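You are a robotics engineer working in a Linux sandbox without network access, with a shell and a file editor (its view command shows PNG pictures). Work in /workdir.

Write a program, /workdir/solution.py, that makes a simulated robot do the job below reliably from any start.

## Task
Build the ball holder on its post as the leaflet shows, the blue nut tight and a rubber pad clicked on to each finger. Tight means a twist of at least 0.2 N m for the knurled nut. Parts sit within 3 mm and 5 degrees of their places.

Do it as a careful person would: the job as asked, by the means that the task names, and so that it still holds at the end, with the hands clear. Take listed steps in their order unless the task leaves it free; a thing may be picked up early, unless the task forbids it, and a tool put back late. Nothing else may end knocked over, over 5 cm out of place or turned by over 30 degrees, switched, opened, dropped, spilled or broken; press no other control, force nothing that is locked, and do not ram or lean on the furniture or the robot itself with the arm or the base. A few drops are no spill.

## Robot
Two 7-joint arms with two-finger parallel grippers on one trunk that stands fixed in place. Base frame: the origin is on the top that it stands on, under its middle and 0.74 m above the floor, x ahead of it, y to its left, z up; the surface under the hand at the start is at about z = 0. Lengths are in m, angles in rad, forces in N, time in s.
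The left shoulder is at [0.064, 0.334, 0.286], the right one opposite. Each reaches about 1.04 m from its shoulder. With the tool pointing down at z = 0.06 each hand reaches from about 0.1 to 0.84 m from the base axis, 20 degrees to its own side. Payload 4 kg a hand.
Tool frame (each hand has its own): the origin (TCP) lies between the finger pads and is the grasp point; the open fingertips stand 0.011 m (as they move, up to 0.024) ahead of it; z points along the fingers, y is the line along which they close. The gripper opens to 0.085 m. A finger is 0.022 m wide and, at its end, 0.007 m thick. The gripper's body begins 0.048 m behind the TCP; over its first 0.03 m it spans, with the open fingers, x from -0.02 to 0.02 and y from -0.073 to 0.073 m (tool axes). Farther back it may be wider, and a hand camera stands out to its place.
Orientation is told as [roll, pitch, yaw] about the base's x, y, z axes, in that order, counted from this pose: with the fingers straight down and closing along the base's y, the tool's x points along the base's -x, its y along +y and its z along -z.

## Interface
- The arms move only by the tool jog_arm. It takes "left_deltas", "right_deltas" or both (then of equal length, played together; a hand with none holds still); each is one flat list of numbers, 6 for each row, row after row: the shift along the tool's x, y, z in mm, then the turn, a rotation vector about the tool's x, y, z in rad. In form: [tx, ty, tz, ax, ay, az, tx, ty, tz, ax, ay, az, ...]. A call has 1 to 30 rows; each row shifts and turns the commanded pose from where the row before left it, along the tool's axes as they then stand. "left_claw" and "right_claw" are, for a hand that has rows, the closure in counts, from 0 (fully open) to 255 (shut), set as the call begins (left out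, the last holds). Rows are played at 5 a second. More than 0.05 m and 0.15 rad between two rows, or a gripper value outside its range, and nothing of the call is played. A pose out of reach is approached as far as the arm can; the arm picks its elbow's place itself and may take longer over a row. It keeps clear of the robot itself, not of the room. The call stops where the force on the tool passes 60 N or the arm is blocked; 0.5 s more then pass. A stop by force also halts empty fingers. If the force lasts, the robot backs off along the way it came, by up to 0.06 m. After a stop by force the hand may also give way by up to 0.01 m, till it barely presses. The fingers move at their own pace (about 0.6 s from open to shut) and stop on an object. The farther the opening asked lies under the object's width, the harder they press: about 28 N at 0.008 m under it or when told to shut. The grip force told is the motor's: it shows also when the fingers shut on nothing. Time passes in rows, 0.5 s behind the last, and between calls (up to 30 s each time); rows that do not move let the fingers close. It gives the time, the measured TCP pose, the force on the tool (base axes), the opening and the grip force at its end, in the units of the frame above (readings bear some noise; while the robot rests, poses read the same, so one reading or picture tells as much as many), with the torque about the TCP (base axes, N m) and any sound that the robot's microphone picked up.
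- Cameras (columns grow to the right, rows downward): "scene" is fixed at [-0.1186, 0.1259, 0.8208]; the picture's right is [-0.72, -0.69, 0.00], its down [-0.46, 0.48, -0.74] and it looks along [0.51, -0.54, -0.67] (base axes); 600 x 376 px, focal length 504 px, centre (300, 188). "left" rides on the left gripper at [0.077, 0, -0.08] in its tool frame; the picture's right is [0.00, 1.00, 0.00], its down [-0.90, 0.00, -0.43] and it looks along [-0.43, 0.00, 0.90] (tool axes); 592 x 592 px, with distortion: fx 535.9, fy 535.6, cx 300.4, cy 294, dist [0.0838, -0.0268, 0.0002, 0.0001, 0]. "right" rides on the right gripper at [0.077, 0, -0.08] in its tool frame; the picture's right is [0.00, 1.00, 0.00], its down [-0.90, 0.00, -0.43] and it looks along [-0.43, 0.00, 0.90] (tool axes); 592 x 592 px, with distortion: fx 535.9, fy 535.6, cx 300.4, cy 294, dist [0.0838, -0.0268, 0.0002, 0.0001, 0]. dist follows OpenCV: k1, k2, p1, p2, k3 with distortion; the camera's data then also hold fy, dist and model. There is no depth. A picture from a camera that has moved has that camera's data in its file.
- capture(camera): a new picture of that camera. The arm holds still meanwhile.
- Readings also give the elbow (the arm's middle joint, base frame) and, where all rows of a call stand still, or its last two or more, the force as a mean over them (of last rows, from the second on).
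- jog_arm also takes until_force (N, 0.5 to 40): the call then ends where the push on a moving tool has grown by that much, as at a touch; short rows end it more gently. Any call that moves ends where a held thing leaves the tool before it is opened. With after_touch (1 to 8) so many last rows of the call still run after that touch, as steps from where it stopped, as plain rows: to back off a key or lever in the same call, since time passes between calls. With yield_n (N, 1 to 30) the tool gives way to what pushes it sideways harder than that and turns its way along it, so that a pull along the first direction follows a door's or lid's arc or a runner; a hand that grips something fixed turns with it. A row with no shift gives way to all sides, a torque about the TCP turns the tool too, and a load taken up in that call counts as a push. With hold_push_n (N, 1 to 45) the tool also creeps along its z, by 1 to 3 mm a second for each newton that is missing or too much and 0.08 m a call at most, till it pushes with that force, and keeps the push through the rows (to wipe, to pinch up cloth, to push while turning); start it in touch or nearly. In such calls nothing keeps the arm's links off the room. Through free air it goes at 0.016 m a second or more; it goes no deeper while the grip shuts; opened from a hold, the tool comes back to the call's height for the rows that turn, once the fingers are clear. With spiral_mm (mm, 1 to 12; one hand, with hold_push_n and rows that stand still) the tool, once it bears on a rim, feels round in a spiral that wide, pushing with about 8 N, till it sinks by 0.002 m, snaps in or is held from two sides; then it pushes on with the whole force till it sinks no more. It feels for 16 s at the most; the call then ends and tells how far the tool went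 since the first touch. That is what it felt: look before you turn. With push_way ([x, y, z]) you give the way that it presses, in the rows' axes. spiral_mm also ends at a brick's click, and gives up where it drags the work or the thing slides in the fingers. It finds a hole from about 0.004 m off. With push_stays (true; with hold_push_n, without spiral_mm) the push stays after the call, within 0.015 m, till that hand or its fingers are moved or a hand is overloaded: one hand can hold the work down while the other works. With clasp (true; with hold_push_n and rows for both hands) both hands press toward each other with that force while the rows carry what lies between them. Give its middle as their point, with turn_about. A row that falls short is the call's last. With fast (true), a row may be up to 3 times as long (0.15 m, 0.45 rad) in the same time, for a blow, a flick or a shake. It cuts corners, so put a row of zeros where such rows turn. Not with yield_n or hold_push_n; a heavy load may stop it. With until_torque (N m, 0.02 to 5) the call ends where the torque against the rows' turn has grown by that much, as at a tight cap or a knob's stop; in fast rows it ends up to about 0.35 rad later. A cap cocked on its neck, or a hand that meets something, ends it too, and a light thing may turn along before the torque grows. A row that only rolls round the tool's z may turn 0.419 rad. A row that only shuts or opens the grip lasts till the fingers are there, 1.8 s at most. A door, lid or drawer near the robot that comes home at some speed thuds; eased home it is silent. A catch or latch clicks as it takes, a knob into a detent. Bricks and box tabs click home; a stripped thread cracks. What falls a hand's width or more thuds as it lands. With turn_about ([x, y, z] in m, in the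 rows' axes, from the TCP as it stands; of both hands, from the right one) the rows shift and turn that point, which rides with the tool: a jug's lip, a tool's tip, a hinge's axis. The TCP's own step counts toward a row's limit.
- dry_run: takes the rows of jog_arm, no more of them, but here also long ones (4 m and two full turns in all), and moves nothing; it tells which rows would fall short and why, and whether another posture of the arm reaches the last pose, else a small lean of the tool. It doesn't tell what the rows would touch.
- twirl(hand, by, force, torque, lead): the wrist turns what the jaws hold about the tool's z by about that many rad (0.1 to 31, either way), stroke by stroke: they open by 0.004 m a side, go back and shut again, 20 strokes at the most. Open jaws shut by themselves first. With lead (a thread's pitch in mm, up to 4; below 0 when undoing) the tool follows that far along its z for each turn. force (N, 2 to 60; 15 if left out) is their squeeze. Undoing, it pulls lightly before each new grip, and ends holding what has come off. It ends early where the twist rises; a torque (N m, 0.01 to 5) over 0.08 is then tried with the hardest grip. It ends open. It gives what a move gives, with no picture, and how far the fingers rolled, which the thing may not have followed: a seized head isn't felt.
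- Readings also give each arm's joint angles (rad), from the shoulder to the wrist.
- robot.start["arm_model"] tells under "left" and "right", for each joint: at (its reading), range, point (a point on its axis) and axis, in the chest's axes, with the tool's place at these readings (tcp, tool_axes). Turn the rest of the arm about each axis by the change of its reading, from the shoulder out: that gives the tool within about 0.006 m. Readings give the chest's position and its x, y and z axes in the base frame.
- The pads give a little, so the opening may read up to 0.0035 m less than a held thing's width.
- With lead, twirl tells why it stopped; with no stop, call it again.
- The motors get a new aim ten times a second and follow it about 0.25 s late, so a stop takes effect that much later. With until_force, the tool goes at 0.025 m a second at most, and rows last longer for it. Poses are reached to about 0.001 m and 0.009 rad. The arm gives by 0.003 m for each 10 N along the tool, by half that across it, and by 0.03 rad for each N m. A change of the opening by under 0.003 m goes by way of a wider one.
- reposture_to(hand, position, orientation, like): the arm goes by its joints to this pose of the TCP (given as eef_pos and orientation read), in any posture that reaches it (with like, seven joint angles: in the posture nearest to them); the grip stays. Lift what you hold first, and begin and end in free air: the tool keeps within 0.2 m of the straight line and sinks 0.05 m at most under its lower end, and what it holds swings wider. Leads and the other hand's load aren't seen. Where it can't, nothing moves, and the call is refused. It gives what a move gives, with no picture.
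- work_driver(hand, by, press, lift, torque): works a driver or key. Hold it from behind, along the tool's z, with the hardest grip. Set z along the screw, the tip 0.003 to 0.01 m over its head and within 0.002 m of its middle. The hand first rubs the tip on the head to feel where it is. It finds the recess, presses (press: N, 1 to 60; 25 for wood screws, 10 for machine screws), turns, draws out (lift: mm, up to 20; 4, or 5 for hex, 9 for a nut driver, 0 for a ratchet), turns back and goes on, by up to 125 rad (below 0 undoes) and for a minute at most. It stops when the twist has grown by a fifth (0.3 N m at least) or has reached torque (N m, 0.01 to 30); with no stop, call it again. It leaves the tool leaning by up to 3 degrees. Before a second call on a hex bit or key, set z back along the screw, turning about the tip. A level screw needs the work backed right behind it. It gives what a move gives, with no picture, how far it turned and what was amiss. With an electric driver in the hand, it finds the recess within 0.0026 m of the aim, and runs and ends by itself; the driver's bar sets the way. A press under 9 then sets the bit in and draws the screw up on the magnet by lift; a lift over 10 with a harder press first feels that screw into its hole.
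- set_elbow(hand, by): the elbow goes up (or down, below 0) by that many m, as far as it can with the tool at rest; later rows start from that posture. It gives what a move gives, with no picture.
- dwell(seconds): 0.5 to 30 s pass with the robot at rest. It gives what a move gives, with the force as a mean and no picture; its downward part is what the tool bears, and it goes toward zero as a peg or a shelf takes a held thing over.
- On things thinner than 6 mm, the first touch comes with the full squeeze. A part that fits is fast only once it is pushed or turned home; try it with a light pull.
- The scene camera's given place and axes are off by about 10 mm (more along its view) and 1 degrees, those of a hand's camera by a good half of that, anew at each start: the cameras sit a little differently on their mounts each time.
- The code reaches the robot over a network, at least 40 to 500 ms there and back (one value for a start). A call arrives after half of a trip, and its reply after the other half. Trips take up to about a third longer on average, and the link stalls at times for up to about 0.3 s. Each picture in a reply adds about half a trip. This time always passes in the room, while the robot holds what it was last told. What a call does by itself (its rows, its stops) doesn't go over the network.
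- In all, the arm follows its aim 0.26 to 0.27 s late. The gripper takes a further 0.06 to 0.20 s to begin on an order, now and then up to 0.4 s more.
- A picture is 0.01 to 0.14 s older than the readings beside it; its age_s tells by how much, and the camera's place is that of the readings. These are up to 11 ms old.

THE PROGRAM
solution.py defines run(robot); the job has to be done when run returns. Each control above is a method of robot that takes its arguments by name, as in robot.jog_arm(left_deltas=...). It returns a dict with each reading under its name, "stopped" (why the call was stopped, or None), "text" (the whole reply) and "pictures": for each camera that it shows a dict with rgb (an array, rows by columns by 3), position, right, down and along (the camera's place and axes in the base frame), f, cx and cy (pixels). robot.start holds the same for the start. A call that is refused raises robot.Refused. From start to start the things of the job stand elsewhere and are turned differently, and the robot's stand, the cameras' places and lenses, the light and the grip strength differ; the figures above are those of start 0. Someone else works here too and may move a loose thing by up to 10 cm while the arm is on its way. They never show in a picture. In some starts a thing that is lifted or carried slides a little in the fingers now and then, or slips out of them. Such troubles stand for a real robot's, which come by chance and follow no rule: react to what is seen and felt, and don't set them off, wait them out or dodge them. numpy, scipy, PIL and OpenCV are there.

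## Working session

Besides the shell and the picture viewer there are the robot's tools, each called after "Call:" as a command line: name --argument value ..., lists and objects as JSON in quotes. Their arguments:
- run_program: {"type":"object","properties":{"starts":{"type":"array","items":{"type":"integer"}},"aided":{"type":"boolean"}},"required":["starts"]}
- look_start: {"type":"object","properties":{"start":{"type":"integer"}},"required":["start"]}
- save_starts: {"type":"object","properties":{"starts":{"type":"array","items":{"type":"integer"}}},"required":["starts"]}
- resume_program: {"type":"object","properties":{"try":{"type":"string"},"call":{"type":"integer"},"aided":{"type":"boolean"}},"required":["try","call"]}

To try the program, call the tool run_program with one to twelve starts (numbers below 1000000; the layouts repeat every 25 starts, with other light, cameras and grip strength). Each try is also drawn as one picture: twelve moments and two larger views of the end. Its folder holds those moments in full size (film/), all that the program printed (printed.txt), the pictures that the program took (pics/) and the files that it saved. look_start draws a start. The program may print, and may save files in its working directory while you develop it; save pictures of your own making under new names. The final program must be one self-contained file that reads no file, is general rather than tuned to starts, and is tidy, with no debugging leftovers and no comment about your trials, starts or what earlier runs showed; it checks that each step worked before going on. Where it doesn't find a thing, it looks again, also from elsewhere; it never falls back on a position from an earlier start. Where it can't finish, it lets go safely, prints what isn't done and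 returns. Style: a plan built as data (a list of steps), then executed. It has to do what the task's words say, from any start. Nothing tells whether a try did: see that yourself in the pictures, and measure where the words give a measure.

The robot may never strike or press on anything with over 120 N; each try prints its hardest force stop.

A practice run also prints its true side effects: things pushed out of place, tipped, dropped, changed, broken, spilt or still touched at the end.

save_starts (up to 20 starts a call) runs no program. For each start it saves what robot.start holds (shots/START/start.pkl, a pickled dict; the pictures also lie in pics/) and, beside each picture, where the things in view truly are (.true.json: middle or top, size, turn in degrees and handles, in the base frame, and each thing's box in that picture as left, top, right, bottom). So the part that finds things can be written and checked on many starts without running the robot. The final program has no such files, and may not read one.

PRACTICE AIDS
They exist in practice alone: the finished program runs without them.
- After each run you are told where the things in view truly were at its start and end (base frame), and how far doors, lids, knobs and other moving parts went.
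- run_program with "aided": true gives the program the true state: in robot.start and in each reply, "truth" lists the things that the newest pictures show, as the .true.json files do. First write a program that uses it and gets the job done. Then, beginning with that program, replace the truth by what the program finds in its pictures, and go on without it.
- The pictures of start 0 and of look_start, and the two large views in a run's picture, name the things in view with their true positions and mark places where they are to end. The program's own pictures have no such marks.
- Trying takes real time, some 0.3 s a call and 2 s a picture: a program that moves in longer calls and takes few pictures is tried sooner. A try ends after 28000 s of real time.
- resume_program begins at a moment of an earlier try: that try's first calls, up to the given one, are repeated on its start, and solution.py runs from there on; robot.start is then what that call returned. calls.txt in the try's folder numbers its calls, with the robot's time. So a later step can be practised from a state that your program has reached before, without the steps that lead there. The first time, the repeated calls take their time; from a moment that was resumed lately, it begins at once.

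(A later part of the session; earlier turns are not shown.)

```bash
cd /workdir; cat src/a_geometry.py src/b_arm.py
```

```text
"""Builds the ball holder on its post, as its leaflet shows.

The hand cameras are calibrated on the post's plate and every part is found by
fitting its outline to the pictures. A holder finger lies on its side, so it is
first stood up in a finger stand and then taken again by its heel. PLAN, at the
end of the file, lists the steps; each one checks its own result.

Lengths are in mm, angles in rad, and poses are 4 x 4 matrices.
"""
import heapq
from collections import Counter, namedtuple
from functools import lru_cache

import cv2
import numpy as np
from scipy.ndimage import gaussian_filter1d
from scipy.optimize import least_squares
from scipy.spatial.distance import cdist
from scipy.spatial.transform import Rotation

PI = np.pi
DEG = PI / 180


class Setback(Exception):
    """Something did not go as planned; the step may be tried again."""


# ---------------------------------------------------------------- geometry

def shift(x, y, z):
    x, y, z = np.broadcast_arrays(x, y, z)
    pose = np.tile(np.eye(4), x.shape + (1, 1))
    pose[..., 0, 3], pose[..., 1, 3], pose[..., 2, 3] = x, y, z
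    return pose


def turn(axis, angle):
    i, j = (axis + 1) % 3, (axis + 2) % 3
    pose = np.tile(np.eye(4), np.shape(angle) + (1, 1))
    pose[..., i, i] = pose[..., j, j] = np.cos(angle)
    pose[..., j, i], pose[..., i, j] = np.sin(angle), -np.sin(angle)
    return pose


def rx(angle):
    return turn(0, angle)


def ry(angle):
    return turn(1, angle)


def rz(angle):
    return turn(2, angle)


def nudge(step):
    """The pose for a shift and a rotation vector."""
    pose = shift(*step[:3])
    pose[:3, :3] = Rotation.from_rotvec(step[3:6]).as_matrix()
    return pose


def step_of(pose):
    return np.r_[pose[:3, 3], Rotation.from_matrix(pose[:3, :3]).as_rotvec()]


def inv(pose):
    return np.linalg.inv(pose)


def carry(pose, points):
    """Points given in a frame, in the frame that its pose is given in."""
    return np.asarray(points, float) @ pose[..., :3, :3].swapaxes(-1, -2) + pose[..., None, :3, 3]


def at(pose):
    return pose[..., :3, 3]


def norm(vectors):
    return np.linalg.norm(vectors, axis=-1)


def apart(a, b):
    return norm(at(a) - at(b))


def yaw_of(pose):
    return np.arctan2(pose[1, 0], pose[0, 0])


def tilt_of(pose):
    return np.arccos(np.clip(pose[2, 2], -1, 1))


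def wrapped(angle):
    return (angle + PI) % (2 * PI) - PI


def levelled(pose, z):
    return shift(*at(pose)[:2], z) @ rz(yaw_of(pose))


def raised(pose, height):
    return shift(0, 0, height) @ pose


def backed(pose, length):
    return pose @ shift(0, 0, -length)


def grid(*axes):
    return [a.ravel() for a in np.meshgrid(*axes, indexing="ij")]


def angles(count):
    return np.arange(count) * 2 * PI / count


def ring(radius, z, count=36, phase=0.0):
    a = phase + angles(count)
    return np.c_[radius * np.cos(a), radius * np.sin(a), np.full(count, z)]


def lathe(*profile):
    return np.vstack([ring(radius, z) for radius, z in profile])


def rect(x0, x1, y0, y1, z):
    return np.array([[x0, y0, z], [x1, y0, z], [x1, y1, z], [x0, y1, z]], float)


def block(x0, x1, y0, y1, z0, z1):
    return np.vstack([rect(x0, x1, y0, y1, z0), rect(x0, x1, y0, y1, z1)])


DOWN = ry(PI)


# ---------------------------------------------------------------- the arms

JOINT_LOW = np.array([-3.05, -2.19, -3.05, 0.25, -3.05, -2.04, -3.05])
JOINT_HIGH = np.array([3.05, 2.19, 3.05, 2.56, 3.05, 2.04, 3.05])
ARM_TWISTS = np.array([0, -0.45, 0.45, -0.9, 0.9, -1.35, 1.35])
WRIST_TO_TCP = 309.4
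FULL_OPENING = 85.0
BODY_BALLS = np.array(
    [[0, 0, -80, 32], [80, 0, -97, 23], [55, 0, -115, 24], [52, 22, -165, 30], [52, -22, -165, 30]]
    + [[*point, 16] for point in ring(38, -99, 8)] + [[0, 0, z, 54] for z in range(-135, -311, -35)], float)


def tip_reach(opening):
    """How far the fingertips stand ahead of the TCP at an opening."""
    return np.sqrt(57.15 ** 2 - (opening / 2 - 5.1) ** 2) - 32.5


def jaw_balls(opening):
    """Balls (x, y, z, radius) that fill the gripper's two fingers."""
    y, tip = opening / 2, tip_reach(opening)
    balls = [(x, y + out, tip - 1, 1) for x in (-10, 0, 10) for out in (1, 6)]
    balls += [(x, y + 3.7, tip - back, 3.7) for x in (-7.5, 7.5) for back in (5, 12, 19, 27)]
    balls += [(x, y + out, tip - back, r) for x in (-5, 5) for out, back, r in ((10, 35, 9), (18, 49, 13))]
    balls += [(0, y / 2 + 34, -52, 17), (0, 53, -73, 16), (0, y / 2 + 4, -52, 19)]
    balls = np.array(balls, float)
    return np.vstack([balls, balls * [1, -1, 1, 1]])


def jaw_blocks(opening):
    """Blocks that cover what the fingers hide from the hand's camera."""
    y, tip = opening / 2, tip_reach(opening)
    blocks = np.array([block(-11, 11, y + 0.3, y + 7, tip - 38, tip - 0.5),
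                       block(-14, 14, y + 4, y + 14, tip - 60, tip - 18),
                       block(-18, 18, y + 4, 70, tip - 75, tip - 40)])
    return np.vstack([blocks, blocks * [1, -1, 1]])


def carry_balls(pose, balls):
    centres = carry(pose, balls[:, :3])
    return np.concatenate([centres, np.broadcast_to(balls[:, 3:], centres.shape[:-1] + (1,))], -1)


class Arm:
    """Kinematics of one arm; the left one is the mirror image of the right one."""

    def __init__(self, side):
        self.sign = 1 if side == "right" else -1
        self.shoulder = np.array([60, -330 * self.sign, 285.5])
        self.upper = np.array([0, -11.8 * self.sign, 420.9])
        self.fore = np.array([0, 13.1 * self.sign, 314.3])

    def frames(self, q):
        """The frames at the elbow, the wrist and the TCP."""
        s, q = self.sign, np.moveaxis(q, -1, 0)
        elbow = shift(*self.shoulder) @ rz(s * q[0]) @ ry(q[1]) @ shift(*self.upper)
        wrist = elbow @ rz(-s * q[2]) @ ry(q[3]) @ shift(*self.fore)
        return elbow, wrist, wrist @ rz(-s * q[4]) @ ry(q[5]) @ rz(PI - s * q[6]) @ shift(0, 0, WRIST_TO_TCP)

    def tool(self, q):
        return self.frames(q)[2]

    def link_balls(self, q):
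        """Balls along the upper arm (6) and the forearm (5)."""
        elbow, wrist, _ = (at(frame)[..., None, :] for frame in self.frames(q))
        upper = self.shoulder + (elbow - self.shoulder) * np.linspace(1 / 6, 1, 6)[:, None]
        fore = elbow + (wrist - elbow) * np.linspace(0.17, 0.83, 5)[:, None]
        centres = np.concatenate([upper, fore], -2)
        return np.concatenate([centres, np.full(centres.shape[:-1] + (1,), 58.0)], -1)

    def solve(self, poses, twists=ARM_TWISTS):
        """Joint angles for each pose, upper arm twist and wrist flip; NaN where there are none."""
        s, poses = self.sign, poses[..., None, :, :]
        reach = at(backed(poses, WRIST_TO_TCP)) - self.shoulder
        (_, a, upper), (_, b, fore) = self.upper, self.fore
        along, across = upper * fore, -a * fore * np.sin(s * twists)
        need = (norm(reach) ** 2 - a * a - b * b - upper ** 2 - fore ** 2) / 2 - a * b * np.cos(twists)
        with np.errstate(invalid="ignore"):
            bend = np.arctan2(across, along) + np.arccos(need / np.hypot(along, across))
            twist = np.broadcast_to(twists, bend.shape)
            limb = at(shift(*self.upper) @ rz(-s * twist) @ ry(bend) @ shift(*self.fore))
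            out = np.sqrt(limb[..., 0] ** 2 + limb[..., 2] ** 2 - reach[..., 2] ** 2)
        lean = np.arctan2(out, reach[..., 2]) - np.arctan2(limb[..., 0], limb[..., 2])
        swing = np.arctan2(reach[..., 1], reach[..., 0]) - np.arctan2(limb[..., 1], out)
        rest = (rz(swing) @ ry(lean) @ rz(-s * twist) @ ry(bend)).swapaxes(-1, -2) @ poses
        postures = []
        for flip in (1, -1):
            roll = np.arctan2(flip * rest[..., 1, 2], flip * rest[..., 0, 2])
            pitch = flip * np.arccos(np.clip(rest[..., 2, 2], -1, 1))
            spin = np.arctan2(flip * rest[..., 2, 1], -flip * rest[..., 2, 0])
            postures.append(np.stack([s * swing, lean, twist, bend, -s * roll, pitch, s * (PI - spin)], -1))
        return wrapped(np.concatenate(postures, -2))


def slack(q):
    """How far the joints are from the nearest end of their ranges."""
    return np.nan_to_num(np.minimum(q - JOINT_LOW, JOINT_HIGH - q).min(-1), nan=-1)


def effort(q0, q1):
    change = np.abs(q1 - q0)
    return change.max(-1) + 0.15 * change.sum(-1)
```

```bash
cd /workdir; cat src/c_parts.py
```

```text
# ---------------------------------------------------------------- the parts

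# A piece is a convex body, the rim of a face or the rim of a hole. Its cue is the
# mix of red, green and blue that rises outward across its edge.
BODY, FACE, HOLE = range(3)
Piece = namedtuple("Piece", "points cue role", defaults=(BODY,))
# A solid is a box or an upright drum in its own frame, to be kept clear of.
Solid = namedtuple("Solid", "pose half radius")
# Tones are the ranges of green, blue and brightness, counted from the mat's.
Kind = namedtuple("Kind", "name pieces solids tones height rests")

DARK, BRIGHT, GREY = (0.33, 0.33, 0.33), (-0.7, 0.3, -0.6), (-1.5, 3, -1.5)
ORANGE, BLUE = (-1, 0, 1), (0, 1, -1)


def slab(x0, x1, y0, y1, z0, z1, frame=np.eye(4)):
    middle = shift((x0 + x1) / 2, (y0 + y1) / 2, (z0 + z1) / 2)
    return Solid(frame @ middle, np.array([x1 - x0, y1 - y0, z1 - z0]) / 2, 0)


def drum(radius, z0, z1, frame=np.eye(4)):
    return Solid(frame @ shift(0, 0, (z0 + z1) / 2), np.array([0, 0, (z1 - z0) / 2]), radius)


def hole(points):
    return Piece(points, DARK, HOLE)


COLLAR_TOP, HEX_TOP, STUD_TOP = 34.0, 58.0, 90.0
POST = Kind(
    "post",
    [Piece(np.vstack([block(-49.5, 49.5, -49.5, 49.5, 0, 8), block(-50, 50, -50, 50, 0.5, 7.5)]), GREY),
     Piece(lathe((16, 8), (16, COLLAR_TOP)), None), Piece(lathe((8, COLLAR_TOP), (8, HEX_TOP)), None),
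     Piece(lathe((4.2, HEX_TOP), (4.2, STUD_TOP)), None)],
    [slab(-50, 50, -50, 50, 0, 12), drum(16, 0, COLLAR_TOP), drum(7.5, 0, HEX_TOP), drum(4, 0, STUD_TOP)],
    [(-0.5, -0.07), (0.02, 0.6), (-1.8, 0.3)], 8, rz(np.arange(-2, 3) * 0.15))

HUB_HEIGHT = 26.0
SOCKETS = rz(angles(6)) @ shift(20.5, 0, HUB_HEIGHT)
HUB = Kind(
    "hub",
    [Piece(lathe((28, 0), (29, 1), (29, 25), (28, HUB_HEIGHT)), GREY), hole(ring(7.75, HUB_HEIGHT, 6, PI / 6))]
    + [hole(carry(socket, rect(-4.88, 4.88, -5.38, 5.38, 0))) for socket in SOCKETS],
    [drum(29, 0, HUB_HEIGHT)],
    [(-0.4, -0.06), (-0.3, 0.25), (-0.7, 0.35)], 20, rz(angles(24)[:4]))

STAND_HEIGHT = 22.0
STAND_HOLES = shift(-20, np.array([-46, 0, 46]), STAND_HEIGHT)
STAND = Kind(
    "finger stand",
    [Piece(block(-35, 35, -68, 68, 0, STAND_HEIGHT), GREY)]
    + [hole(carry(place, rect(-5.2, 5.2, -5.8, 5.8, 0))) for place in STAND_HOLES],
    [slab(-35, 35, -68, 68, 0, STAND_HEIGHT)],
    [(-0.4, -0.06), (-0.45, 0.15), (0.1, 2)], 18, rz(angles(36)))

# A holder finger's origin is where its tenon meets its heel, with x toward its knob.
TENON_LENGTH, HEEL_HEIGHT = 19.1, 6.85
PEG, PEG_LENGTH = shift(60, 0, 45.1), 9.05
SPINDLE = shift(12, 0, 4.6) @ ry(56.6 * DEG)
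SPINDLE_PROFILE = list(zip((3.3, 4.8, 5.45, 6.5, 7.95, 9.15, 9.95, 10.37, 10.2, 9.68, 8.55, 7.55, 7),
                           (0, 6, 12, 18, 23, 28, 32, 36, 40, 44, 48, 52, 56)))
BELLY, BELLY_RADIUS = SPINDLE @ shift(0, 0, 37), 10.6
FINGER = Kind(
    "holder finger",
    [Piece(points, DARK) for points in (
        np.vstack([block(-4.68, 4.68, -5.2, 5.2, 1.9 - TENON_LENGTH, HEEL_HEIGHT),
                   rect(-3.05, 3.05, -3.5, 3.5, -TENON_LENGTH)]),
        block(0, 14.7, -4.8, 4.8, 0, HEEL_HEIGHT),
        carry(PEG, lathe((4.95, -17.75), (8.36, -12.7), (8.36, -0.5), (7.85, 0))),
        carry(PEG, lathe((3.9, 0), (3.9, PEG_LENGTH - 1.5), (2.8, PEG_LENGTH))),
        carry(SPINDLE, lathe(*SPINDLE_PROFILE[:3])), carry(SPINDLE, lathe(*SPINDLE_PROFILE[2:4])),
        carry(SPINDLE, lathe(*SPINDLE_PROFILE[3:])))],
    [slab(-4.6, 4.6, -5.1, 5.1, -TENON_LENGTH, HEEL_HEIGHT), slab(0, 14.7, -4.8, 4.8, 0, HEEL_HEIGHT),
     drum(5.5, 4, 16, SPINDLE), drum(10, 20, 52, SPINDLE), drum(8.3, -16, 0, PEG), drum(3.9, 0, PEG_LENGTH, PEG)],
    [(-0.5, -0.04), (-0.4, 0.2), (-4, -0.6)], 10,
    (rz(angles(24))[:, None] @ shift(0, 0, 10) @ ry(PI / 2) @ rz(angles(6) + PI / 2) @ shift(0, 0, -26)
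     @ inv(SPINDLE)).reshape(-1, 4, 4))

DISC_HEIGHT = 8.0
DISC = Kind(
    "clamp disc",
    [Piece(lathe((23, 0), (23, DISC_HEIGHT)), None), Piece(ring(22.8, DISC_HEIGHT), BRIGHT, FACE),
     hole(ring(4.7, DISC_HEIGHT))],
    [drum(23, 0, DISC_HEIGHT)],
    [(-0.4, -0.05), (-0.35, 0.2), (-0.4, 1)], 7, rz(np.zeros(1)))

NUT_HEIGHT = 15.0
NUT = Kind(
    "knurled nut",
    [Piece(lathe((13.5, 6), (13.5, NUT_HEIGHT)), BLUE), Piece(lathe((7, 0), (7, 6)), BLUE),
     hole(ring(4.3, NUT_HEIGHT))],
    [drum(13.5, 0, NUT_HEIGHT)],
    [(-0.9, -0.1), (0.35, 3), (-1.6, 1)], 12, rz(np.zeros(1)))

PAD_HEIGHT = 17.3
PAD = Kind(
    "rubber pad",
    [Piece(lathe((9.8, 0), *((10.5 * np.cos(a), 10.6 + 6.7 * np.sin(a)) for a in np.linspace(0, 1.45, 7))), ORANGE)],
    [drum(10.5, 0, PAD_HEIGHT)],
    [(-0.35, 0.3), (-4, -0.6), (-1.6, 1)], 10, rz(np.zeros(1)))

# The leaflet leans back from its foot, which lies along its y axis.
LEAFLET_FACE = ry(36 * DEG)
LEAFLET = Kind(
    "leaflet", [Piece(carry(LEAFLET_FACE, block(0, 3, -210, 210, 0, 328)), GREY)],
    [slab(0, 60, -212, 212, 0, 330, LEAFLET_FACE), slab(60, 200, -212, 212, 0, 80)], STAND.tones, 0, None)

# The workplace around the post: back wall, side wall, bins and the next station.
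SURROUNDINGS = [slab(450, 600, -900, 1400, 0, 1200), slab(-500, 600, -800, -585, 0, 1200),
                slab(207, 450, 250, 700, 0, 130), slab(-300, 450, 450, 1000, 0, 90), slab(270, 450, 600, 1100, 0, 280)]
ANY_LEAFLET = slab(215, 450, -290, 290, 0, 270)
BENCH_TOP = slab(-2000, 2000, -2000, 2000, -100, 0)
CAMERA_POLE = [drum(78, 0, 135), drum(30, 0, 1000)]
ARM_COLUMN = [drum(50, 0, 200), drum(68, 200, 350)]


class Thing:
    """A part, where it was last seen, and whether it has been built in."""

    def __init__(self, kind, pose, is_fitted=False):
        self.kind, self.pose, self.is_fitted = kind, pose, is_fitted
        self.seen_from = np.inf

    @property
    def middle(self):
        return at(self.pose @ (BELLY if self.kind is FINGER else shift(0, 0, self.kind.height / 2)))

    @property
    def solids(self):
        return placed(self.kind.solids, self.pose)


def points_of(kind):
    return np.vstack([piece.points for piece in kind.pieces])


def balls_of(kind):
    """Small balls spread over a part, to test it against solids."""
    points = np.vstack([piece.points[::1 if len(piece.points) < 20 else 5] for piece in kind.pieces])
    return np.c_[points, np.zeros(len(points))]


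def placed(solids, pose):
    return [solid._replace(pose=pose @ solid.pose) for solid in solids]


HORIZON = 40.0


def clearance(balls, solids):
    """For each set of balls, its distance from the solids, up to HORIZON."""
    flat = balls.reshape(-1, 4)
    centres, radii = flat[:, :3], flat[:, 3]
    under = centres[:, 2] - radii
    least = np.full(len(flat), HORIZON)
    low, high = (centres - radii[:, None]).min(0) - HORIZON, (centres + radii[:, None]).max(0) + HORIZON
    for pose, half, radius in solids:
        extent = np.abs(pose[:3, :3]) @ (half + [radius, radius, 0])
        if (at(pose) + extent < low).any() or (at(pose) - extent > high).any():
            continue
        near = np.flatnonzero(under < pose[2, 3] + extent[2] + HORIZON)
        x, y, z = (np.abs((centres[near] - at(pose)) @ pose[:3, :3]) - half).T
        side = np.hypot(np.maximum(x, 0), np.maximum(y, 0)) + np.minimum(np.maximum(x, y), 0) - radius
        gap = np.hypot(np.maximum(side, 0), np.maximum(z, 0)) + np.minimum(np.maximum(side, z), 0)
        least[near] = np.minimum(least[near], gap - radii[near])
    return least.reshape(balls.shape[:-1]).min(-1)


def ball_clearance(balls, others):
    gaps = cdist(balls.reshape(-1, 4)[:, :3], others[:, :3]) - others[:, 3]
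    return (gaps.min(1).reshape(balls.shape[:-1]) - balls[..., 3]).min(-1)
```

```bash
cd /workdir; cat src/d_vision.py src/e_hand.py
```

```text
# ---------------------------------------------------------------- pictures

TONE_MIX = np.array([[-0.5, 1, -0.5], [-1, 0, 1], [1 / 3, 1 / 3, 1 / 3]], np.float32)
MAT_GREEN = 0.135
FLAT = (5, 5, 0, 0, 0, 0.2)

# Support is the share of the outline in view that lies on an edge; seen is the share in view.
Match = namedtuple("Match", "pose support seen")


def told_pose(picture):
    pose = shift(*(1000 * np.asarray(picture["position"])))
    pose[:3, :3] = Rotation.from_matrix(np.array([picture[k] for k in ("right", "down", "along")]).T).as_matrix()
    return pose


def sample(image, pixels):
    pixels = pixels.astype(np.float32)
    return cv2.remap(image, pixels[..., 0], pixels[..., 1], cv2.INTER_LINEAR, borderMode=cv2.BORDER_CONSTANT)


def paint(image, pixels, value):
    hull = cv2.convexHull(np.round(np.clip(pixels, -2000, 2000) * 8).astype(np.int32))
    cv2.fillConvexPoly(image, hull, float(value), shift=3)


class View:
    """One picture, the pose of its camera and the bodies that move with that camera."""

    def __init__(self, picture, pose, jaws=(), mat=None):
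        self.pose, self.jaws = pose, jaws
        self.rgb = picture["rgb"].astype(np.float32)
        self.focal = np.array([picture["f"], picture.get("fy", picture["f"])])
        self.centre = np.array([picture["cx"], picture["cy"]])
        self.lens = picture.get("dist", np.zeros(5))
        tone = np.log(cv2.GaussianBlur(self.rgb, (0, 0), 0.7) + 4) @ TONE_MIX.T
        lit = tone[::4, ::4][tone[::4, ::4, 2] > 3.5]
        green = np.percentile(lit[:, 0], 90) if mat is None else mat[0]
        on_mat = lit[np.abs(lit[:, 0] - green) < 0.04]
        self.mat = np.median(on_mat, 0) if mat is None or len(on_mat) > 500 else mat
        self.tone = tone - self.mat
        self.rgb[..., 1] *= np.exp(MAT_GREEN - self.mat[0])

    def pixels(self, points):
        """Where points in the camera's frame show; far outside for those that do not."""
        k1, k2, p1, p2, k3 = self.lens
        x, y = np.moveaxis(points[..., :2] / np.maximum(points[..., 2:], 1), -1, 0)
        r2 = np.minimum(x * x + y * y, 1)
        scale = 1 + r2 * (k1 + r2 * (k2 + r2 * k3) + 2 * (p1 * y + p2 * x) / np.maximum(r2, 1e-9))
        return np.stack([x * scale + p2 * r2, y * scale + p1 * r2], -1) * self.focal + self.centre

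    def project(self, points):
        return self.pixels(carry(inv(self.pose), points))

    def holds(self, pixels, border=4):
        return ((pixels > border) & (pixels < np.array(self.rgb.shape[1::-1]) - 1 - border)).all(-1)

    def skyline(self, things=()):
        """For each pixel, the greatest height of the known bodies that show there."""
        bodies = [carry(t.pose, piece.points) for t in things for piece in t.kind.pieces if piece.role == BODY]
        image = np.full(self.rgb.shape[:2], -99, np.float32)
        for points in sorted(bodies, key=lambda p: p[:, 2].max()):
            if carry(inv(self.pose), points)[:, 2].min() > 5:
                paint(image, self.project(points), points[:, 2].max())
        for points in self.jaws:
            paint(image, self.project(points), 999)
        return cv2.dilate(image, np.ones((5, 5), np.uint8))

    def likeness(self, kind):
        """1 where a pixel has the colour of that kind, else -1."""
        low, high = np.array(kind.tones, float).T
        return cv2.inRange(self.tone, low, high).astype(np.float32) / 127.5 - 1


def outline(view, kind, seen_as):
    """Points of a part's outline, their normals in the picture, and the pieces they lie on."""
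    bodies = np.zeros(view.rgb.shape[:2], np.uint8)
    loops = []
    for number, piece in enumerate(kind.pieces):
        pixels = view.pixels(carry(seen_as, piece.points))
        order = cv2.convexHull(pixels.astype(np.float32), returnPoints=False).ravel()
        order = np.r_[order, order[0]]
        if piece.role == BODY:
            paint(bodies, pixels, 1)
        if piece.cue:
            sides = np.diff(pixels[order], axis=0)
            loops.append((number, piece.points[order], sides, np.r_[0, np.cumsum(norm(sides) + 1e-9)]))
    spacing = max(2.0, sum(loop[3][-1] for loop in loops) / 330)
    points, normals, pieces = [], [], []
    for number, corners, sides, run in loops:
        stations = np.arange(spacing / 2, run[-1], spacing)
        side = sides[np.searchsorted(run, stations) - 1]
        points.append(np.stack([np.interp(stations, run, c) for c in corners.T], 1))
        normals.append(np.c_[side[:, 1], -side[:, 0]] / norm(side)[:, None])
        pieces.append(np.full(len(stations), number))
    points, normals, pieces = (np.concatenate(a) for a in (points, normals, pieces))
    beside = view.pixels(carry(seen_as, points)) + 2 * normals
    keep = np.array([piece.role != BODY for piece in kind.pieces])[pieces] | (sample(bodies, beside[None])[0] == 0)
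    return points[keep], normals[keep], pieces[keep]


def find_edges(view, pixels, normals, cues, is_hole, reach):
    """How far along each normal the edge lies, and whether there is one."""
    steps = np.arange(-reach - 2.5, reach + 2.6, 0.5)
    lines = pixels[:, None] + steps[:, None] * normals[:, None]
    aside = (normals[:, ::-1] * [1, -1])[:, None]

    colours = sum(sample(view.rgb, lines + k * aside) for k in (-1, 0, 1)) / 3
    strength, contrast = gaussian_filter1d(([np.log(colours + 6), colours] * cues[:, None]).sum(-1), 1.6, order=1) * 2
    strength[:, :5] = strength[:, -5:] = 0
    best = (strength * np.exp(-0.5 * (steps / reach) ** 2)).argmax(1)
    peaks = (strength >= np.roll(strength, 1, 1)) & (strength > np.roll(strength, -1, 1))
    peaks &= strength > 0.35 * strength.max(1, keepdims=True)
    best = np.clip(np.where(is_hole, len(steps) - 1 - peaks[:, ::-1].argmax(1), best), 4, len(steps) - 5)
    rows = np.arange(len(pixels))
    found = strength[rows, best] > 0.025
    for _ in range(3):
        best = best + contrast[rows[:, None], best[:, None] + [-1, 0, 1]].argmax(1) - 1
    before, peak, after = contrast[rows[:, None], best[:, None] + [-1, 0, 1]].T
    found &= (peak >= before) & (peak >= after)
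    return steps[best] + 0.25 * (before - after) / np.minimum(before - 2 * peak + after, -1e-6), found


def fit_outlines(sights, spread, reaches):
    """The numbers, expected within spread of 0, that lay each sight's outline on its edges.

    A sight is a view, its skyline, a kind, and a function from the numbers to
    the part's pose in the camera's frame.
    """
    probes = np.diag(np.asarray(spread, float))[np.flatnonzero(spread)]
    numbers, support, seen = np.zeros(len(probes)), 0.0, 0.0
    for reach in reaches:
        misses, slopes, total, in_view = [], [], 0, 0
        for view, skyline, kind, place in sights:
            poses = np.array([place((numbers + 0.01 * d) @ probes) for d in np.eye(len(probes) + 1)[:, 1:]])
            points, normals, pieces = outline(view, kind, poses[0])
            pixels = view.pixels(carry(poses, points))
            heights = carry(view.pose @ poses[0], points)[:, 2]
            shown = view.holds(pixels[0], 6) & (sample(skyline, pixels[:1])[0] < heights + 1.5)
            total, in_view = total + len(points), in_view + shown.sum()
            if shown.any():
                pixels, normals, owners = pixels[:, shown], normals[shown], [kind.pieces[n] for n in pieces[shown]]
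                offsets, found = find_edges(view, pixels[0], normals, np.array([p.cue for p in owners]),
                                            np.array([p.role == HOLE for p in owners]), reach)
                misses.append(offsets[found])
                slopes.append(((pixels[1:] - pixels[0]) * normals).sum(2).T[found] / 0.01)
        if sum(map(len, misses)) < 8:
            return numbers @ probes, 0.0, in_view / max(total, 1)
        misses, slopes, step = np.concatenate(misses), np.concatenate(slopes), np.zeros(len(probes))
        for softness in np.linspace(1, 0.25, 7) * reach:
            weighted = slopes.T / (1 + ((misses - slopes @ step) / softness) ** 2) * min(1, 6 / reach ** 2)
            step = np.linalg.solve(weighted @ slopes + np.eye(len(probes)), weighted @ misses - numbers)
        numbers = numbers + step
        support, seen = (np.abs(misses - slopes @ step) < 1.2).sum() / in_view, in_view / total
    return numbers @ probes, support, seen


def match(view, skyline, kind, pose, spread, frame=None, slop=3.0):
    """Fit a part from a pose that is within slop of the true one; spread is given in frame."""
    frame = shift(*Thing(kind, pose).middle) if frame is None else frame
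    to_camera, in_frame = inv(view.pose) @ frame, inv(frame) @ pose
    reach = max(4.0, slop * view.focal[0] / apart(view.pose, frame))
    reaches = np.round(np.r_[reach, np.geomspace(reach, 2.5, 4), 2.5] * 2) / 2
    step, support, seen = fit_outlines([(view, skyline, kind, lambda s: to_camera @ nudge(s) @ in_frame)],
                                       spread, reaches)
    return Match(frame @ nudge(step) @ in_frame, support, seen)


@lru_cache(None)
def templates(name, cell):
    """For each rest pose of a kind, its shape from above: positive inside, negative around."""
    kind = KINDS[name]
    size = int(norm(carry(kind.rests, points_of(kind))[..., :2]).max() / cell) + 6
    shapes = []
    for rest in kind.rests:
        inside = np.zeros((2 * size + 1, 2 * size + 1), np.float32)
        for piece in sorted(kind.pieces, key=lambda p: p.role):
            paint(inside, carry(rest, piece.points)[:, :2] / cell + size, 0.001 if piece.role == HOLE else 1)
        gap = cv2.distanceTransform((inside == 0).astype(np.uint8), cv2.DIST_L2, 3)
        around = ((gap > 1.5) & (gap < 4.5)).astype(np.float32)
        shapes.append((inside / inside.sum() - around / around.sum()) / 2)
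    return shapes


def spot(view, skyline, kind, centre, span, least=0.45):
    """Places near centre that look like that kind: for each, the likeliest poses, best first."""
    cell = np.ptp(points_of(kind)[:, 0]).clip(45, 100) / 25
    axis = np.arange(-span, span, cell)
    x, y = np.meshgrid(centre[0] + axis, centre[1] + axis)
    pixels = view.project(np.dstack([x, y, np.full(x.shape, kind.height)]))
    chart = sample(view.likeness(kind) * (skyline < kind.height + 1), pixels)
    if (chart > 0).sum() < 20:
        return []
    scores = np.array([cv2.filter2D(chart, -1, shape, borderType=cv2.BORDER_CONSTANT)
                       for shape in templates(kind.name, cell)])
    best, x, y, scores = scores.max(0).ravel(), x.ravel(), y.ravel(), scores.reshape(len(scores), -1)
    radius, places = np.ptp(points_of(kind)[:, 0]) * 0.45, []
    while best.max() > least and len(places) < 10:
        near = np.flatnonzero((np.hypot(x - x[best.argmax()], y - y[best.argmax()]) < radius) & (best > 0))
        peaks = near[scores[:, near].argmax(1)]
        ranked = np.argsort(-scores[np.arange(len(scores)), peaks])[:6]
        places.append([shift(x[peaks[n]], y[peaks[n]], 0) @ kind.rests[n] for n in ranked])
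        best[near] = 0
    return places


KINDS = {kind.name: kind for kind in (POST, HUB, STAND, FINGER, DISC, NUT, PAD)}


# ---------------------------------------------------------------- moving a hand

JOINT_LEVERS = np.array([700, 700, 500, 600, 300, 330, 110])
TRAVEL_MARGIN = 12.0
STILL = [np.zeros(6)]

# A way to one of several goals: its number, and the posture from which the tool goes straight to it.
Way = namedtuple("Way", "cost hand number posture")


class Dropped(Setback):
    """The part has left the fingers."""


class Hand:
    """One arm with its gripper and camera."""

    def __init__(self, cell, side):
        self.cell, self.side, self.arm = cell, side, Arm(side)
        self.column = placed(ARM_COLUMN, shift(*self.arm.shoulder[:2], 0))
        self.mount = inv(self.tool) @ told_pose(cell.readings["pictures"][side])
        self.rest = self.posture
        self.mat = None
        self.load = self.hold = self.grips = None
        self.held_width = 0.0

    def read(self, name):
        return np.array(self.cell.readings[f"{self.side}_{name}"], float)

    @property
    def tool(self):
        pose = shift(*(1000 * self.read("eef_pos")))
        pose[:3, :3] = Rotation.from_euler("xyz", self.read("orientation")).as_matrix()
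        return pose @ DOWN

    @property
    def posture(self):
        return self.read("joint angles")

    @property
    def opening(self):
        return 1000 * float(self.read("width"))

    @property
    def other(self):
        return next(hand for hand in self.cell.hands if hand is not self)

    def order(self, control, **arguments):
        """Call a control and return why it stopped, if it did."""
        self.cell.readings = getattr(self.cell.robot, control)(**arguments)
        if self.load:
            self.load.pose = self.tool @ self.hold
            if self.opening < self.held_width - 4:
                self.cell.things.remove(self.load)
                self.load = None
                raise Dropped("the part left the fingers")
        return self.cell.readings["stopped"]

    def jog(self, rows, opening=None, **guards):
        if opening is not None:
            guards[f"{self.side}_claw"] = int(round(255 * (1 - min(opening / FULL_OPENING, 1))))
        return self.order("jog_arm", **{f"{self.side}_deltas": np.ravel(rows).tolist()}, **guards)

    def rows_to(self, goal, stride):
        """Rows that take the tool straight to the goal."""
        pose = self.tool
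        way, spin = at(goal) - at(pose), step_of(inv(pose) @ goal)[3:]
        count = min(int(max(norm(way) / stride, norm(spin) / 0.1)) + 1, 26)
        rows = []
        for _ in range(count):
            rows.append(np.r_[way @ pose[:3, :3], spin] / count)
            pose = pose @ nudge(rows[-1])
        return rows

    def glide(self, goal, opening=None, stride=25, **guards):
        """Go straight to the goal through free air and come to rest."""
        if self.jog(self.rows_to(goal, stride) + STILL, opening, **guards):
            raise Setback(f"the hand met something: {self.cell.readings['stopped']}")

    def settle(self, goal, opening=None, **guards):
        """Glide to the goal and take up what is left of the way."""
        for _ in range(3):
            self.glide(goal, opening, **guards)
            if apart(self.tool, goal) < 0.4 and norm(step_of(inv(goal) @ self.tool)[3:]) < 0.006:
                break

    def press(self, depth, stride, force, **guards):
        """Go down by that much, or till something bears the tool; returns whether something did."""
        return bool(self.jog(self.rows_to(raised(self.tool, -depth), stride), until_force=force, **guards))

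    def look(self):
        picture = self.cell.robot.capture(camera=self.side)["pictures"][self.side]
        view = View(picture, self.tool @ self.mount, carry(self.tool, jaw_blocks(self.opening)), self.mat)
        record(self, view)  # dev
        return view

    def balls(self, opening, load=None, hold=None):
        """Balls in the tool's frame that fill the gripper and its load."""
        carried = [carry_balls(hold, balls_of(load.kind))] if load else []
        return np.vstack([BODY_BALLS, jaw_balls(opening)] + carried)

    def other_arm(self):
        other = self.other
        posture = other.rest if self.cell.active is other else other.posture
        return np.vstack([other.arm.link_balls(posture), carry_balls(other.arm.tool(posture), other.balls(85))])

    def tool_room(self, tools, balls, ignore):
        balls = carry_balls(tools, balls)
        solids = self.cell.solids(ignore) + self.column + self.other.column
        return np.minimum(clearance(balls, solids), ball_clearance(balls, self.other_arm()))

    def link_room(self, postures):
        links, body = self.arm.link_balls(postures), carry_balls(self.arm.tool(postures), BODY_BALLS)
        folded = norm(links[..., :4, None, :3] - body[..., None, :, :3]) - links[..., :4, None, 3] - body[..., None, :, 3]
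        around = clearance(links, self.cell.solids([self.load, self.other.load]) + self.other.column + [BENCH_TOP])
        return np.minimum.reduce([folded.min((-1, -2)), around, ball_clearance(links, self.other_arm())]) - 8

    def room(self, postures):
        """The clearance of the whole arm, as it now holds its fingers and its load."""
        tools, balls = self.arm.tool(postures), self.balls(self.opening, self.load, self.hold)
        return np.minimum.reduce([self.tool_room(tools, balls, [self.load]), self.link_room(postures),
                                  clearance(carry_balls(tools, balls), [BENCH_TOP])])

    def ways(self, entries, goals, costs, balls, ignore=(), start=None, need=0.5):
        """The ways to the goals, each by a straight move from its entry, cheapest first."""
        first, last = self.arm.solve(entries), self.arm.solve(goals)
        spare = np.minimum(slack(first), slack(last))
        start = self.posture if start is None else start
        cost = (costs[:, None] + effort(start, first) + 0.4 * np.abs(first[..., 2])
                + 5 * np.maximum(0.35 - spare, 0) + 3 * np.maximum(0.3 - np.abs(last[..., 5]), 0))
        cost[(spare < 0.1) | ~(np.abs(last - first).max(-1) < 0.9)] = np.inf
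        open_to = np.flatnonzero(np.isfinite(cost).any(1))
        if not len(open_to):
            return
        tools = entries[open_to] + (goals - entries)[open_to] * np.linspace(0, 1, 5)[:, None, None, None]
        room = self.tool_room(tools, balls, ignore).min(0)
        room[clearance(carry_balls(tools[-1], balls[balls[:, 3] > 0]), [BENCH_TOP]) < 0.3] = -1
        cost[open_to] += np.where(room < need, np.inf, 0.2 * np.maximum(need + 10 - room, 0))[:, None]
        order = np.argsort(cost, None)[:np.isfinite(cost).sum()]
        for batch in np.array_split(order, len(order) // 30 + 1) if len(order) else ():
            numbers, branches = np.unravel_index(batch, cost.shape)
            free = self.link_room(np.array([first[numbers, branches], last[numbers, branches]])).min(0) > 5
            for number, branch in zip(numbers[free], branches[free]):
                yield Way(cost[number, branch], self, number, first[number, branch])

    def ways_to(self, poses, costs):
        """The ways to poses in free air."""
        balls = self.balls(self.opening, self.load, self.hold)
        return self.ways(poses, poses, costs, balls, [self.load], need=TRAVEL_MARGIN + 3)

    def detours(self, start, goal):
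        """Free postures above and around the direct way."""
        between = np.linspace(start, goal, 5)
        lifted = shift(*grid([0, -90], [0], [40, 110, 220]))[:, None] @ self.arm.tool(between)
        x, y, yaw = grid([230, 380], self.arm.shoulder[1] + self.arm.sign * np.array([0, 250]), angles(4))
        found = []
        for poses, near in ((lifted, between[:, None]), (shift(x, y, 340) @ rz(yaw) @ DOWN, between[2])):
            options = self.arm.solve(poses)
            cost = np.where(slack(options) > 0.08, effort(near, options), np.inf)
            best = np.take_along_axis(options, cost.argmin(-1)[..., None, None], -2)[..., 0, :]
            found.append(best[np.isfinite(cost.min(-1))])
        found = np.vstack(found)
        return found[self.room(found) > TRAVEL_MARGIN]

    def route(self, goal, refusals):
        """The postures of the cheapest free way to the goal."""
        start = self.posture
        nodes = np.vstack([start, goal, self.detours(start, goal)])
        margins = np.minimum(self.room(nodes) - 1.5, TRAVEL_MARGIN)
        to_goal = effort(nodes, goal)
        queue, done = [(0.0, 0.0, (0,))], set()
        while queue:
            _, cost, path = heapq.heappop(queue)
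            node = path[-1]
            if node in done or (path[-2:] == (0, 1) and refusals):
                continue
            if len(path) > 1:
                a, b = nodes[path[-2]], nodes[node]
                room = self.room(np.linspace(a, b, int(np.abs(b - a) @ JOINT_LEVERS / 18) + 2))
                if room.min() < margins[list(path[-2:])].min():
                    continue
            if node == 1:
                return nodes[list(path[1:])]
            done.add(node)
            for other, more in enumerate(effort(nodes[node], nodes) + 0.25):
                heapq.heappush(queue, (cost + more + to_goal[other], cost + more, path + (other,)))
        raise Setback("no free way for the arm")

    def swing(self, start, goal):
        """Go by the joints, in legs over which the tool stays near a straight line."""
        path = at(self.arm.tool(np.linspace(start, goal, 11)))
        bow = norm(path - np.linspace(path[0], path[-1], 11)).max()
        if bow > 130 or path[:, 2].min() < path[[0, -1], 2].min() - 35:
            self.swing(start, (start + goal) / 2)
            self.swing((start + goal) / 2, goal)
            return
        pose = self.arm.tool(goal)
        if self.order("reposture_to", hand=self.side, position=(at(pose) / 1000).tolist(), like=goal.tolist(),
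                      orientation=Rotation.from_matrix((pose @ DOWN)[:3, :3]).as_euler("xyz").tolist()):
            raise Setback(f"the arm met something: {self.cell.readings['stopped']}")

    def travel(self, goal):
        """Go to a posture by a free way, after the other arm has made room."""
        if self.cell.active is not self:
            self.other.travel(self.other.rest)
            self.cell.active = self
        if np.abs(goal - self.posture).max() < 0.07 and apart(self.arm.tool(goal), self.tool) < 3:
            return
        for refusals in range(2):
            try:
                for posture in self.route(goal, refusals):
                    self.swing(self.posture, posture)
                return
            except self.cell.robot.Refused as refusal:
                log("refused", refusal)
        raise Setback("the arm refused its way")


def cheapest(ways_by_hand):
    """The cheapest of the hands' ways; changing hands costs extra."""
    firsts = [way for way in (next(iter(ways), None) for ways in ways_by_hand) if way]
    if not firsts:
        raise Setback("no way to reach it")
    return min(firsts, key=lambda way: way.cost + 3 * (way.hand is not way.hand.cell.active))
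```

```bash
cd /workdir; cat src/f_cell.py
```

```text
# ---------------------------------------------------------------- finding things

WANTED = {STAND.name: 2, HUB.name: 1, FINGER.name: 6, DISC.name: 1, NUT.name: 1, PAD.name: 6}
LEAST_SUPPORT = 0.6


class Cell:
    """The robot and all that is known about its bench."""

    def __init__(self, robot):
        self.robot, self.readings = robot, robot.start
        self.hands = [Hand(self, "right"), Hand(self, "left")]
        self.active = self.hands[1]
        self.workers = []
        self.things = []

    @property
    def post(self):
        return self.fitted(POST)[0]

    def fitted(self, kind):
        return [thing for thing in self.things if thing.kind is kind and thing.is_fitted]

    def loose(self, kind):
        return [thing for thing in self.things if thing.kind is kind and not thing.is_fitted]

    def others(self, *but):
        return [thing for thing in self.things if thing not in but]

    def solids(self, ignore=()):
        around = placed(SURROUNDINGS + ([] if self.fitted(LEAFLET) else [ANY_LEAFLET]), shift(*at(self.post.pose)))
        return CAMERA_POLE + around + [solid for thing in self.others(*ignore) for solid in thing.solids]


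def look_at(hands, target, distance, lean=0.0, yaw=None, aside=0.0):
    """Look at the target with one of the hands, as near to that lean and yaw as can be."""
    leans, sides, yaws = grid([0, 0.25, 0.5, 0.75], angles(6), angles(12))
    leans, sides, yaws = (a[(leans > 0) | (sides == 0)] for a in (leans, sides, yaws))
    cameras = shift(*target) @ rz(sides) @ ry(leans) @ rz(yaws - sides) @ DOWN @ shift(aside, abs(aside) / 2, -distance)
    costs = 6 * np.abs(leans - lean) + (0 if yaw is None else 3 * np.abs(wrapped(yaws - yaw)))
    way = cheapest(hand.ways_to(cameras @ inv(hand.mount), costs) for hand in hands)
    way.hand.travel(way.posture)
    way.hand.jog(STILL, None if way.hand.load else FULL_OPENING)
    return way.hand, way.hand.look()


def best_match(view, skyline, kind, guesses, spread, slop=4.0, frame=None):
    found = max((match(view, skyline, kind, guess, spread, frame, slop) for guess in guesses), key=lambda m: m.support)
    return match(view, skyline, kind, found.pose, spread, frame, 1.5)


def posts_in(view, centre, span):
    skyline = view.skyline()
    found = [best_match(view, skyline, POST, guesses[:2], (5, 5, 10, 0.02, 0.02, 0.2))
             for guesses in spot(view, skyline, POST, centre, span, 0.3)]
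    return sorted((m for m in found if m.support > 0.45 and norm(at(m.pose)) > 140), key=lambda m: -m.support)


def find_post(cell):
    """Find the post roughly, and give each arm a place to rest."""
    picture = cell.robot.capture(camera="scene")["pictures"]["scene"]
    found = posts_in(View(picture, told_pose(picture)), (300, -200), 550)
    for hand in cell.hands:
        found = found or posts_in(hand.look(), at(hand.tool), 450)
    if not found:
        for hand in cell.hands:
            hand.glide(shift(-40, -50 * hand.arm.sign, 30) @ hand.tool, until_force=10)
        raise Setback("the post is not in view")
    cell.things = [Thing(POST, levelled(found[0].pose, 0), True)]
    for hand in cell.hands[::-1]:
        side = cell.post.pose[1, 3] - 430 * hand.arm.sign
        side = min(side, -330) if hand.side == "right" else max(side, 330)
        x, y, yaw = grid([200, 280, 360], side + hand.arm.sign * np.array([-40, 0, 60, 250]), angles(8))
        hand.rest = cheapest([hand.ways_to(shift(x, y, 400) @ rz(yaw) @ DOWN, np.abs(y - side) / 40)]).posture
        if hand is cell.active:
            hand.travel(hand.rest)
    log("post", at(cell.post.pose), found[0].support)


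def calibrate(cell, hand):
    """Find where the hand's camera truly sits, and the post with it, from several views of the plate."""
    views, tools, sights = [], [], []
    yaw = None
    for distance, lean, aside in ((330, 0, 0), (310, 0, 85), (190, 0.25, 0), (310, 0, -85), (220, 0.5, 0), (180, 0, 0)):
        _, view = look_at([hand], at(cell.post.pose), distance, lean, yaw, aside)
        if yaw is None:
            yaw, turning = yaw_of(view.pose @ DOWN), -np.sign(hand.posture[6]) * hand.arm.sign
        yaw += 0.7 * turning
        found = posts_in(view, at(cell.post.pose), 130)
        if found:
            views.append(view)
            tools.append(hand.tool)
            sights.append(found[0])
            if len(views) == 1 and not cell.workers:
                cell.post.pose = levelled(found[0].pose, 0)
        log("calib", hand.side, distance, hand.posture, found and (at(found[0].pose), found[0].support))
    if len(views) < 4:
        raise Setback("the plate was not seen often enough")

    def plate_from(tool, numbers):
        return inv(tool @ hand.mount @ nudge(numbers[:6])) @ shift(*numbers[6:8], 0) @ cell.post.pose @ rz(numbers[8])

    def misses(numbers):
        corners = POST.pieces[0].points
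        return np.ravel([view.pixels(carry(plate_from(tool, numbers), corners)) - view.project(carry(m.pose, corners))
                         for view, tool, m in zip(views, tools, sights)])

    rough = least_squares(misses, np.zeros(9), loss="soft_l1", x_scale="jac").x
    fine, support, _ = fit_outlines(
        [(view, view.skyline(), POST, lambda n, tool=tool: plate_from(tool, rough + n)) for view, tool in zip(views, tools)],
        (3, 3, 3, 0.01, 0.01, 0.01, 3, 3, 0.02), (5, 4, 3, 2.5, 2.5))
    numbers = rough + fine
    log("calibrated", hand.side, numbers * [1, 1, 1, 1e3, 1e3, 1e3, 1, 1, 1e3], fine[:3], support)
    if support < 0.6:
        raise Setback("the views of the plate do not agree")
    hand.mount = hand.mount @ nudge(numbers[:6])
    hand.mat = np.median([view.mat for view in views], 0)
    cell.post.pose = shift(*numbers[6:8], 0) @ cell.post.pose @ rz(numbers[8])
    log("post", at(cell.post.pose), yaw_of(cell.post.pose) / DEG)
    cell.workers.append(hand)


def calibrate_cameras(cell):
    """Calibrate each hand that can work at the post."""
    for hand in cell.hands:
        above = raised(cell.post.pose, 150) @ rz(angles(4)) @ DOWN
        if hand not in cell.workers and (slack(hand.arm.solve(above)) > 0.15).any():
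            calibrate(cell, hand)


def leaflet_in(views, post):
    """The leaflet's pose: where its white border and the bench beside it show best."""
    def rim(out):
        foot = np.c_[np.full(17, -max(out, 0)), np.linspace(-200, 200, 17), np.zeros(17)]
        sides = np.c_[np.zeros(16), np.repeat([-210 - out, 210 + out], 8), np.tile(np.linspace(10, 150, 8), 2)]
        return np.vstack([foot + max(-out, 0) * LEAFLET_FACE[:3, 2], carry(LEAFLET_FACE, sides)])

    points, signs = np.vstack([rim(-7), rim(10)]), np.repeat([1, -1], 33)
    charts = [cv2.blur(view.likeness(LEAFLET) + 1, (7, 7)) * (view.skyline() < 0) for view in views]
    best = shift(*(at(post.pose) + [250, 0, 0]))
    for dx, dy, dyaw in ((80, 180, 0.35), (10, 20, 0.05)):
        x, y, yaw = grid(np.linspace(-dx, dx, 17), np.linspace(-dy, dy, 25), np.linspace(-dyaw, dyaw, 15))
        poses = best @ shift(x, y, 0) @ rz(yaw)
        scores = sum(sample(chart, view.project(carry(poses, points))) @ signs for chart, view in zip(charts, views))
        best = poses[scores.argmax()]
    return best if scores.max() > 25 else None


def loose_match(cell, view, skyline, kind, guesses, slop):
    """Fit a part that lies about. A finger may lie any way up, with its belly on the bench or propped up."""
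    if kind is not FINGER:
        return best_match(view, skyline, kind, guesses, FLAT, slop)
    props = [solid for thing in cell.loose(STAND) + [cell.post] for solid in thing.solids]
    if len(guesses) == 1:
        guesses = guesses[0] @ SPINDLE @ rz(np.array([0, -20, 20]) * DEG) @ inv(SPINDLE)
    is_propped = clearance(carry_balls(guesses[0], balls_of(FINGER)), props) < 4
    if not is_propped:
        rays = at(view.pose) - at(guesses @ BELLY)
        guesses = shift(*(rays.T * (BELLY_RADIUS - at(guesses @ BELLY)[:, 2]) / rays[:, 2])) @ guesses
    return best_match(view, skyline, kind, guesses, (5, 5, 3 if is_propped else 0, 0.15, 0.15, 0.15), slop)


def sightings(cell, view, kind, known, span):
    """The parts of a kind around the middle of a view, best first."""
    skyline = view.skyline(cell.others(*known))
    centre = at(view.pose) - view.pose[:3, 2] * view.pose[2, 3] / min(view.pose[2, 2], -0.5)
    found = [loose_match(cell, view, skyline, kind, thing.pose[None], 3) for thing in known]
    for guesses in spot(view, np.where(skyline > 25, skyline, 0), kind, centre, span):
        middle = Thing(kind, guesses[0]).middle
        if not any(m.support > 0.88 and norm(Thing(kind, m.pose).middle - middle) < 12 for m in found):
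            ray = at(view.pose) - middle
            floor = sample(skyline, view.project(middle[None])[None])[0, 0].clip(0, STAND_HEIGHT) * (kind is not STAND)
            found.append(loose_match(cell, view, skyline, kind, shift(*(ray * floor / ray[2])) @ guesses, 4))
    return found[:len(known)], sorted(found, key=lambda m: -m.support * min(m.seen + 0.2, 1))


def notice(cell, view, span=300):
    """Bring what is known about the loose parts up to date with a view."""
    for kind in (KINDS[name] for name in WANTED):
        known = [t for t in cell.loose(kind) if view.holds(view.project(t.middle[None]), -20).all()
                 and all(t is not hand.load for hand in cell.hands)]
        checks, found = sightings(cell, view, kind, known, span)
        gone = [t for t, m in zip(known, checks) if m.seen > 0.75 and m.support < LEAST_SUPPORT]
        taken = []
        for m in found:
            middle, distance = Thing(kind, m.pose).middle, apart(view.pose, m.pose) / max(m.seen, 0.01)
            if m.support < LEAST_SUPPORT or m.seen < 0.55 or any(norm(middle - other) < 19 for other in taken):
                continue
            taken.append(middle)
            same = [t for t in cell.loose(kind) if norm(t.middle - middle) < 19]
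            if not same and is_on_bench(cell, middle, gone):
                same = sorted(gone, key=lambda t: norm(t.middle - middle)) or [Thing(kind, m.pose)]
                cell.things = cell.others(same[0]) + same[:1]
                log("new", kind.name, middle, m.support, m.seen, len(gone))
            if same and (same[0] in gone or distance < 1.2 * same[0].seen_from):
                same[0].pose, same[0].seen_from = m.pose, distance
                gone = [t for t in gone if t is not same[0]]
        cell.things = cell.others(*gone)
        if gone:  # dev
            log("gone", kind.name, [t.middle for t in gone])


def is_on_bench(cell, middle, ignore):
    """Whether a sighting lies on this station's bench, and not inside something else."""
    return clearance(np.r_[middle, 0][None], cell.solids(ignore)) > 0 and abs(middle[1] - cell.post.pose[1, 3]) < 540


def missing(cell):
    counts = Counter(thing.kind.name for thing in cell.things)
    return [name for name, count in WANTED.items() if counts[name] < count]


def bench_views(cell, places, distance, lean=0.0):
    """Views of places, given from the post; places that cannot be looked at are left out."""
    for x, y in at(cell.post.pose)[:2] + np.array(places):
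        try:
            yield look_at(cell.workers, (max(x, 130), y, 0), distance, lean)[1]
        except Setback as setback:
            log("no view of", x, y, setback)


def survey(cell):
    """Look the bench over for the leaflet and the parts, and again from elsewhere for any that is missing."""
    views = list(bench_views(cell, [(-130, 280), (130, 280), (130, 0), (-130, 0), (-130, -280), (130, -280)], 450))
    leaflet = None if cell.fitted(LEAFLET) else leaflet_in(views, cell.post)
    if leaflet is not None:
        cell.things.append(Thing(LEAFLET, leaflet, True))
    for view in views:
        notice(cell, view)
    again = [(0, -430), (-220, -350), (-220, -120), (0, -140), (200, -140), (200, 140), (0, 140), (-220, 120),
             (-220, 350), (0, 400)]
    for place in again:
        if missing(cell):
            for view in bench_views(cell, [place], 380, 0.25):
                notice(cell, view)
    log("survey", Counter(thing.kind.name for thing in cell.things))
```

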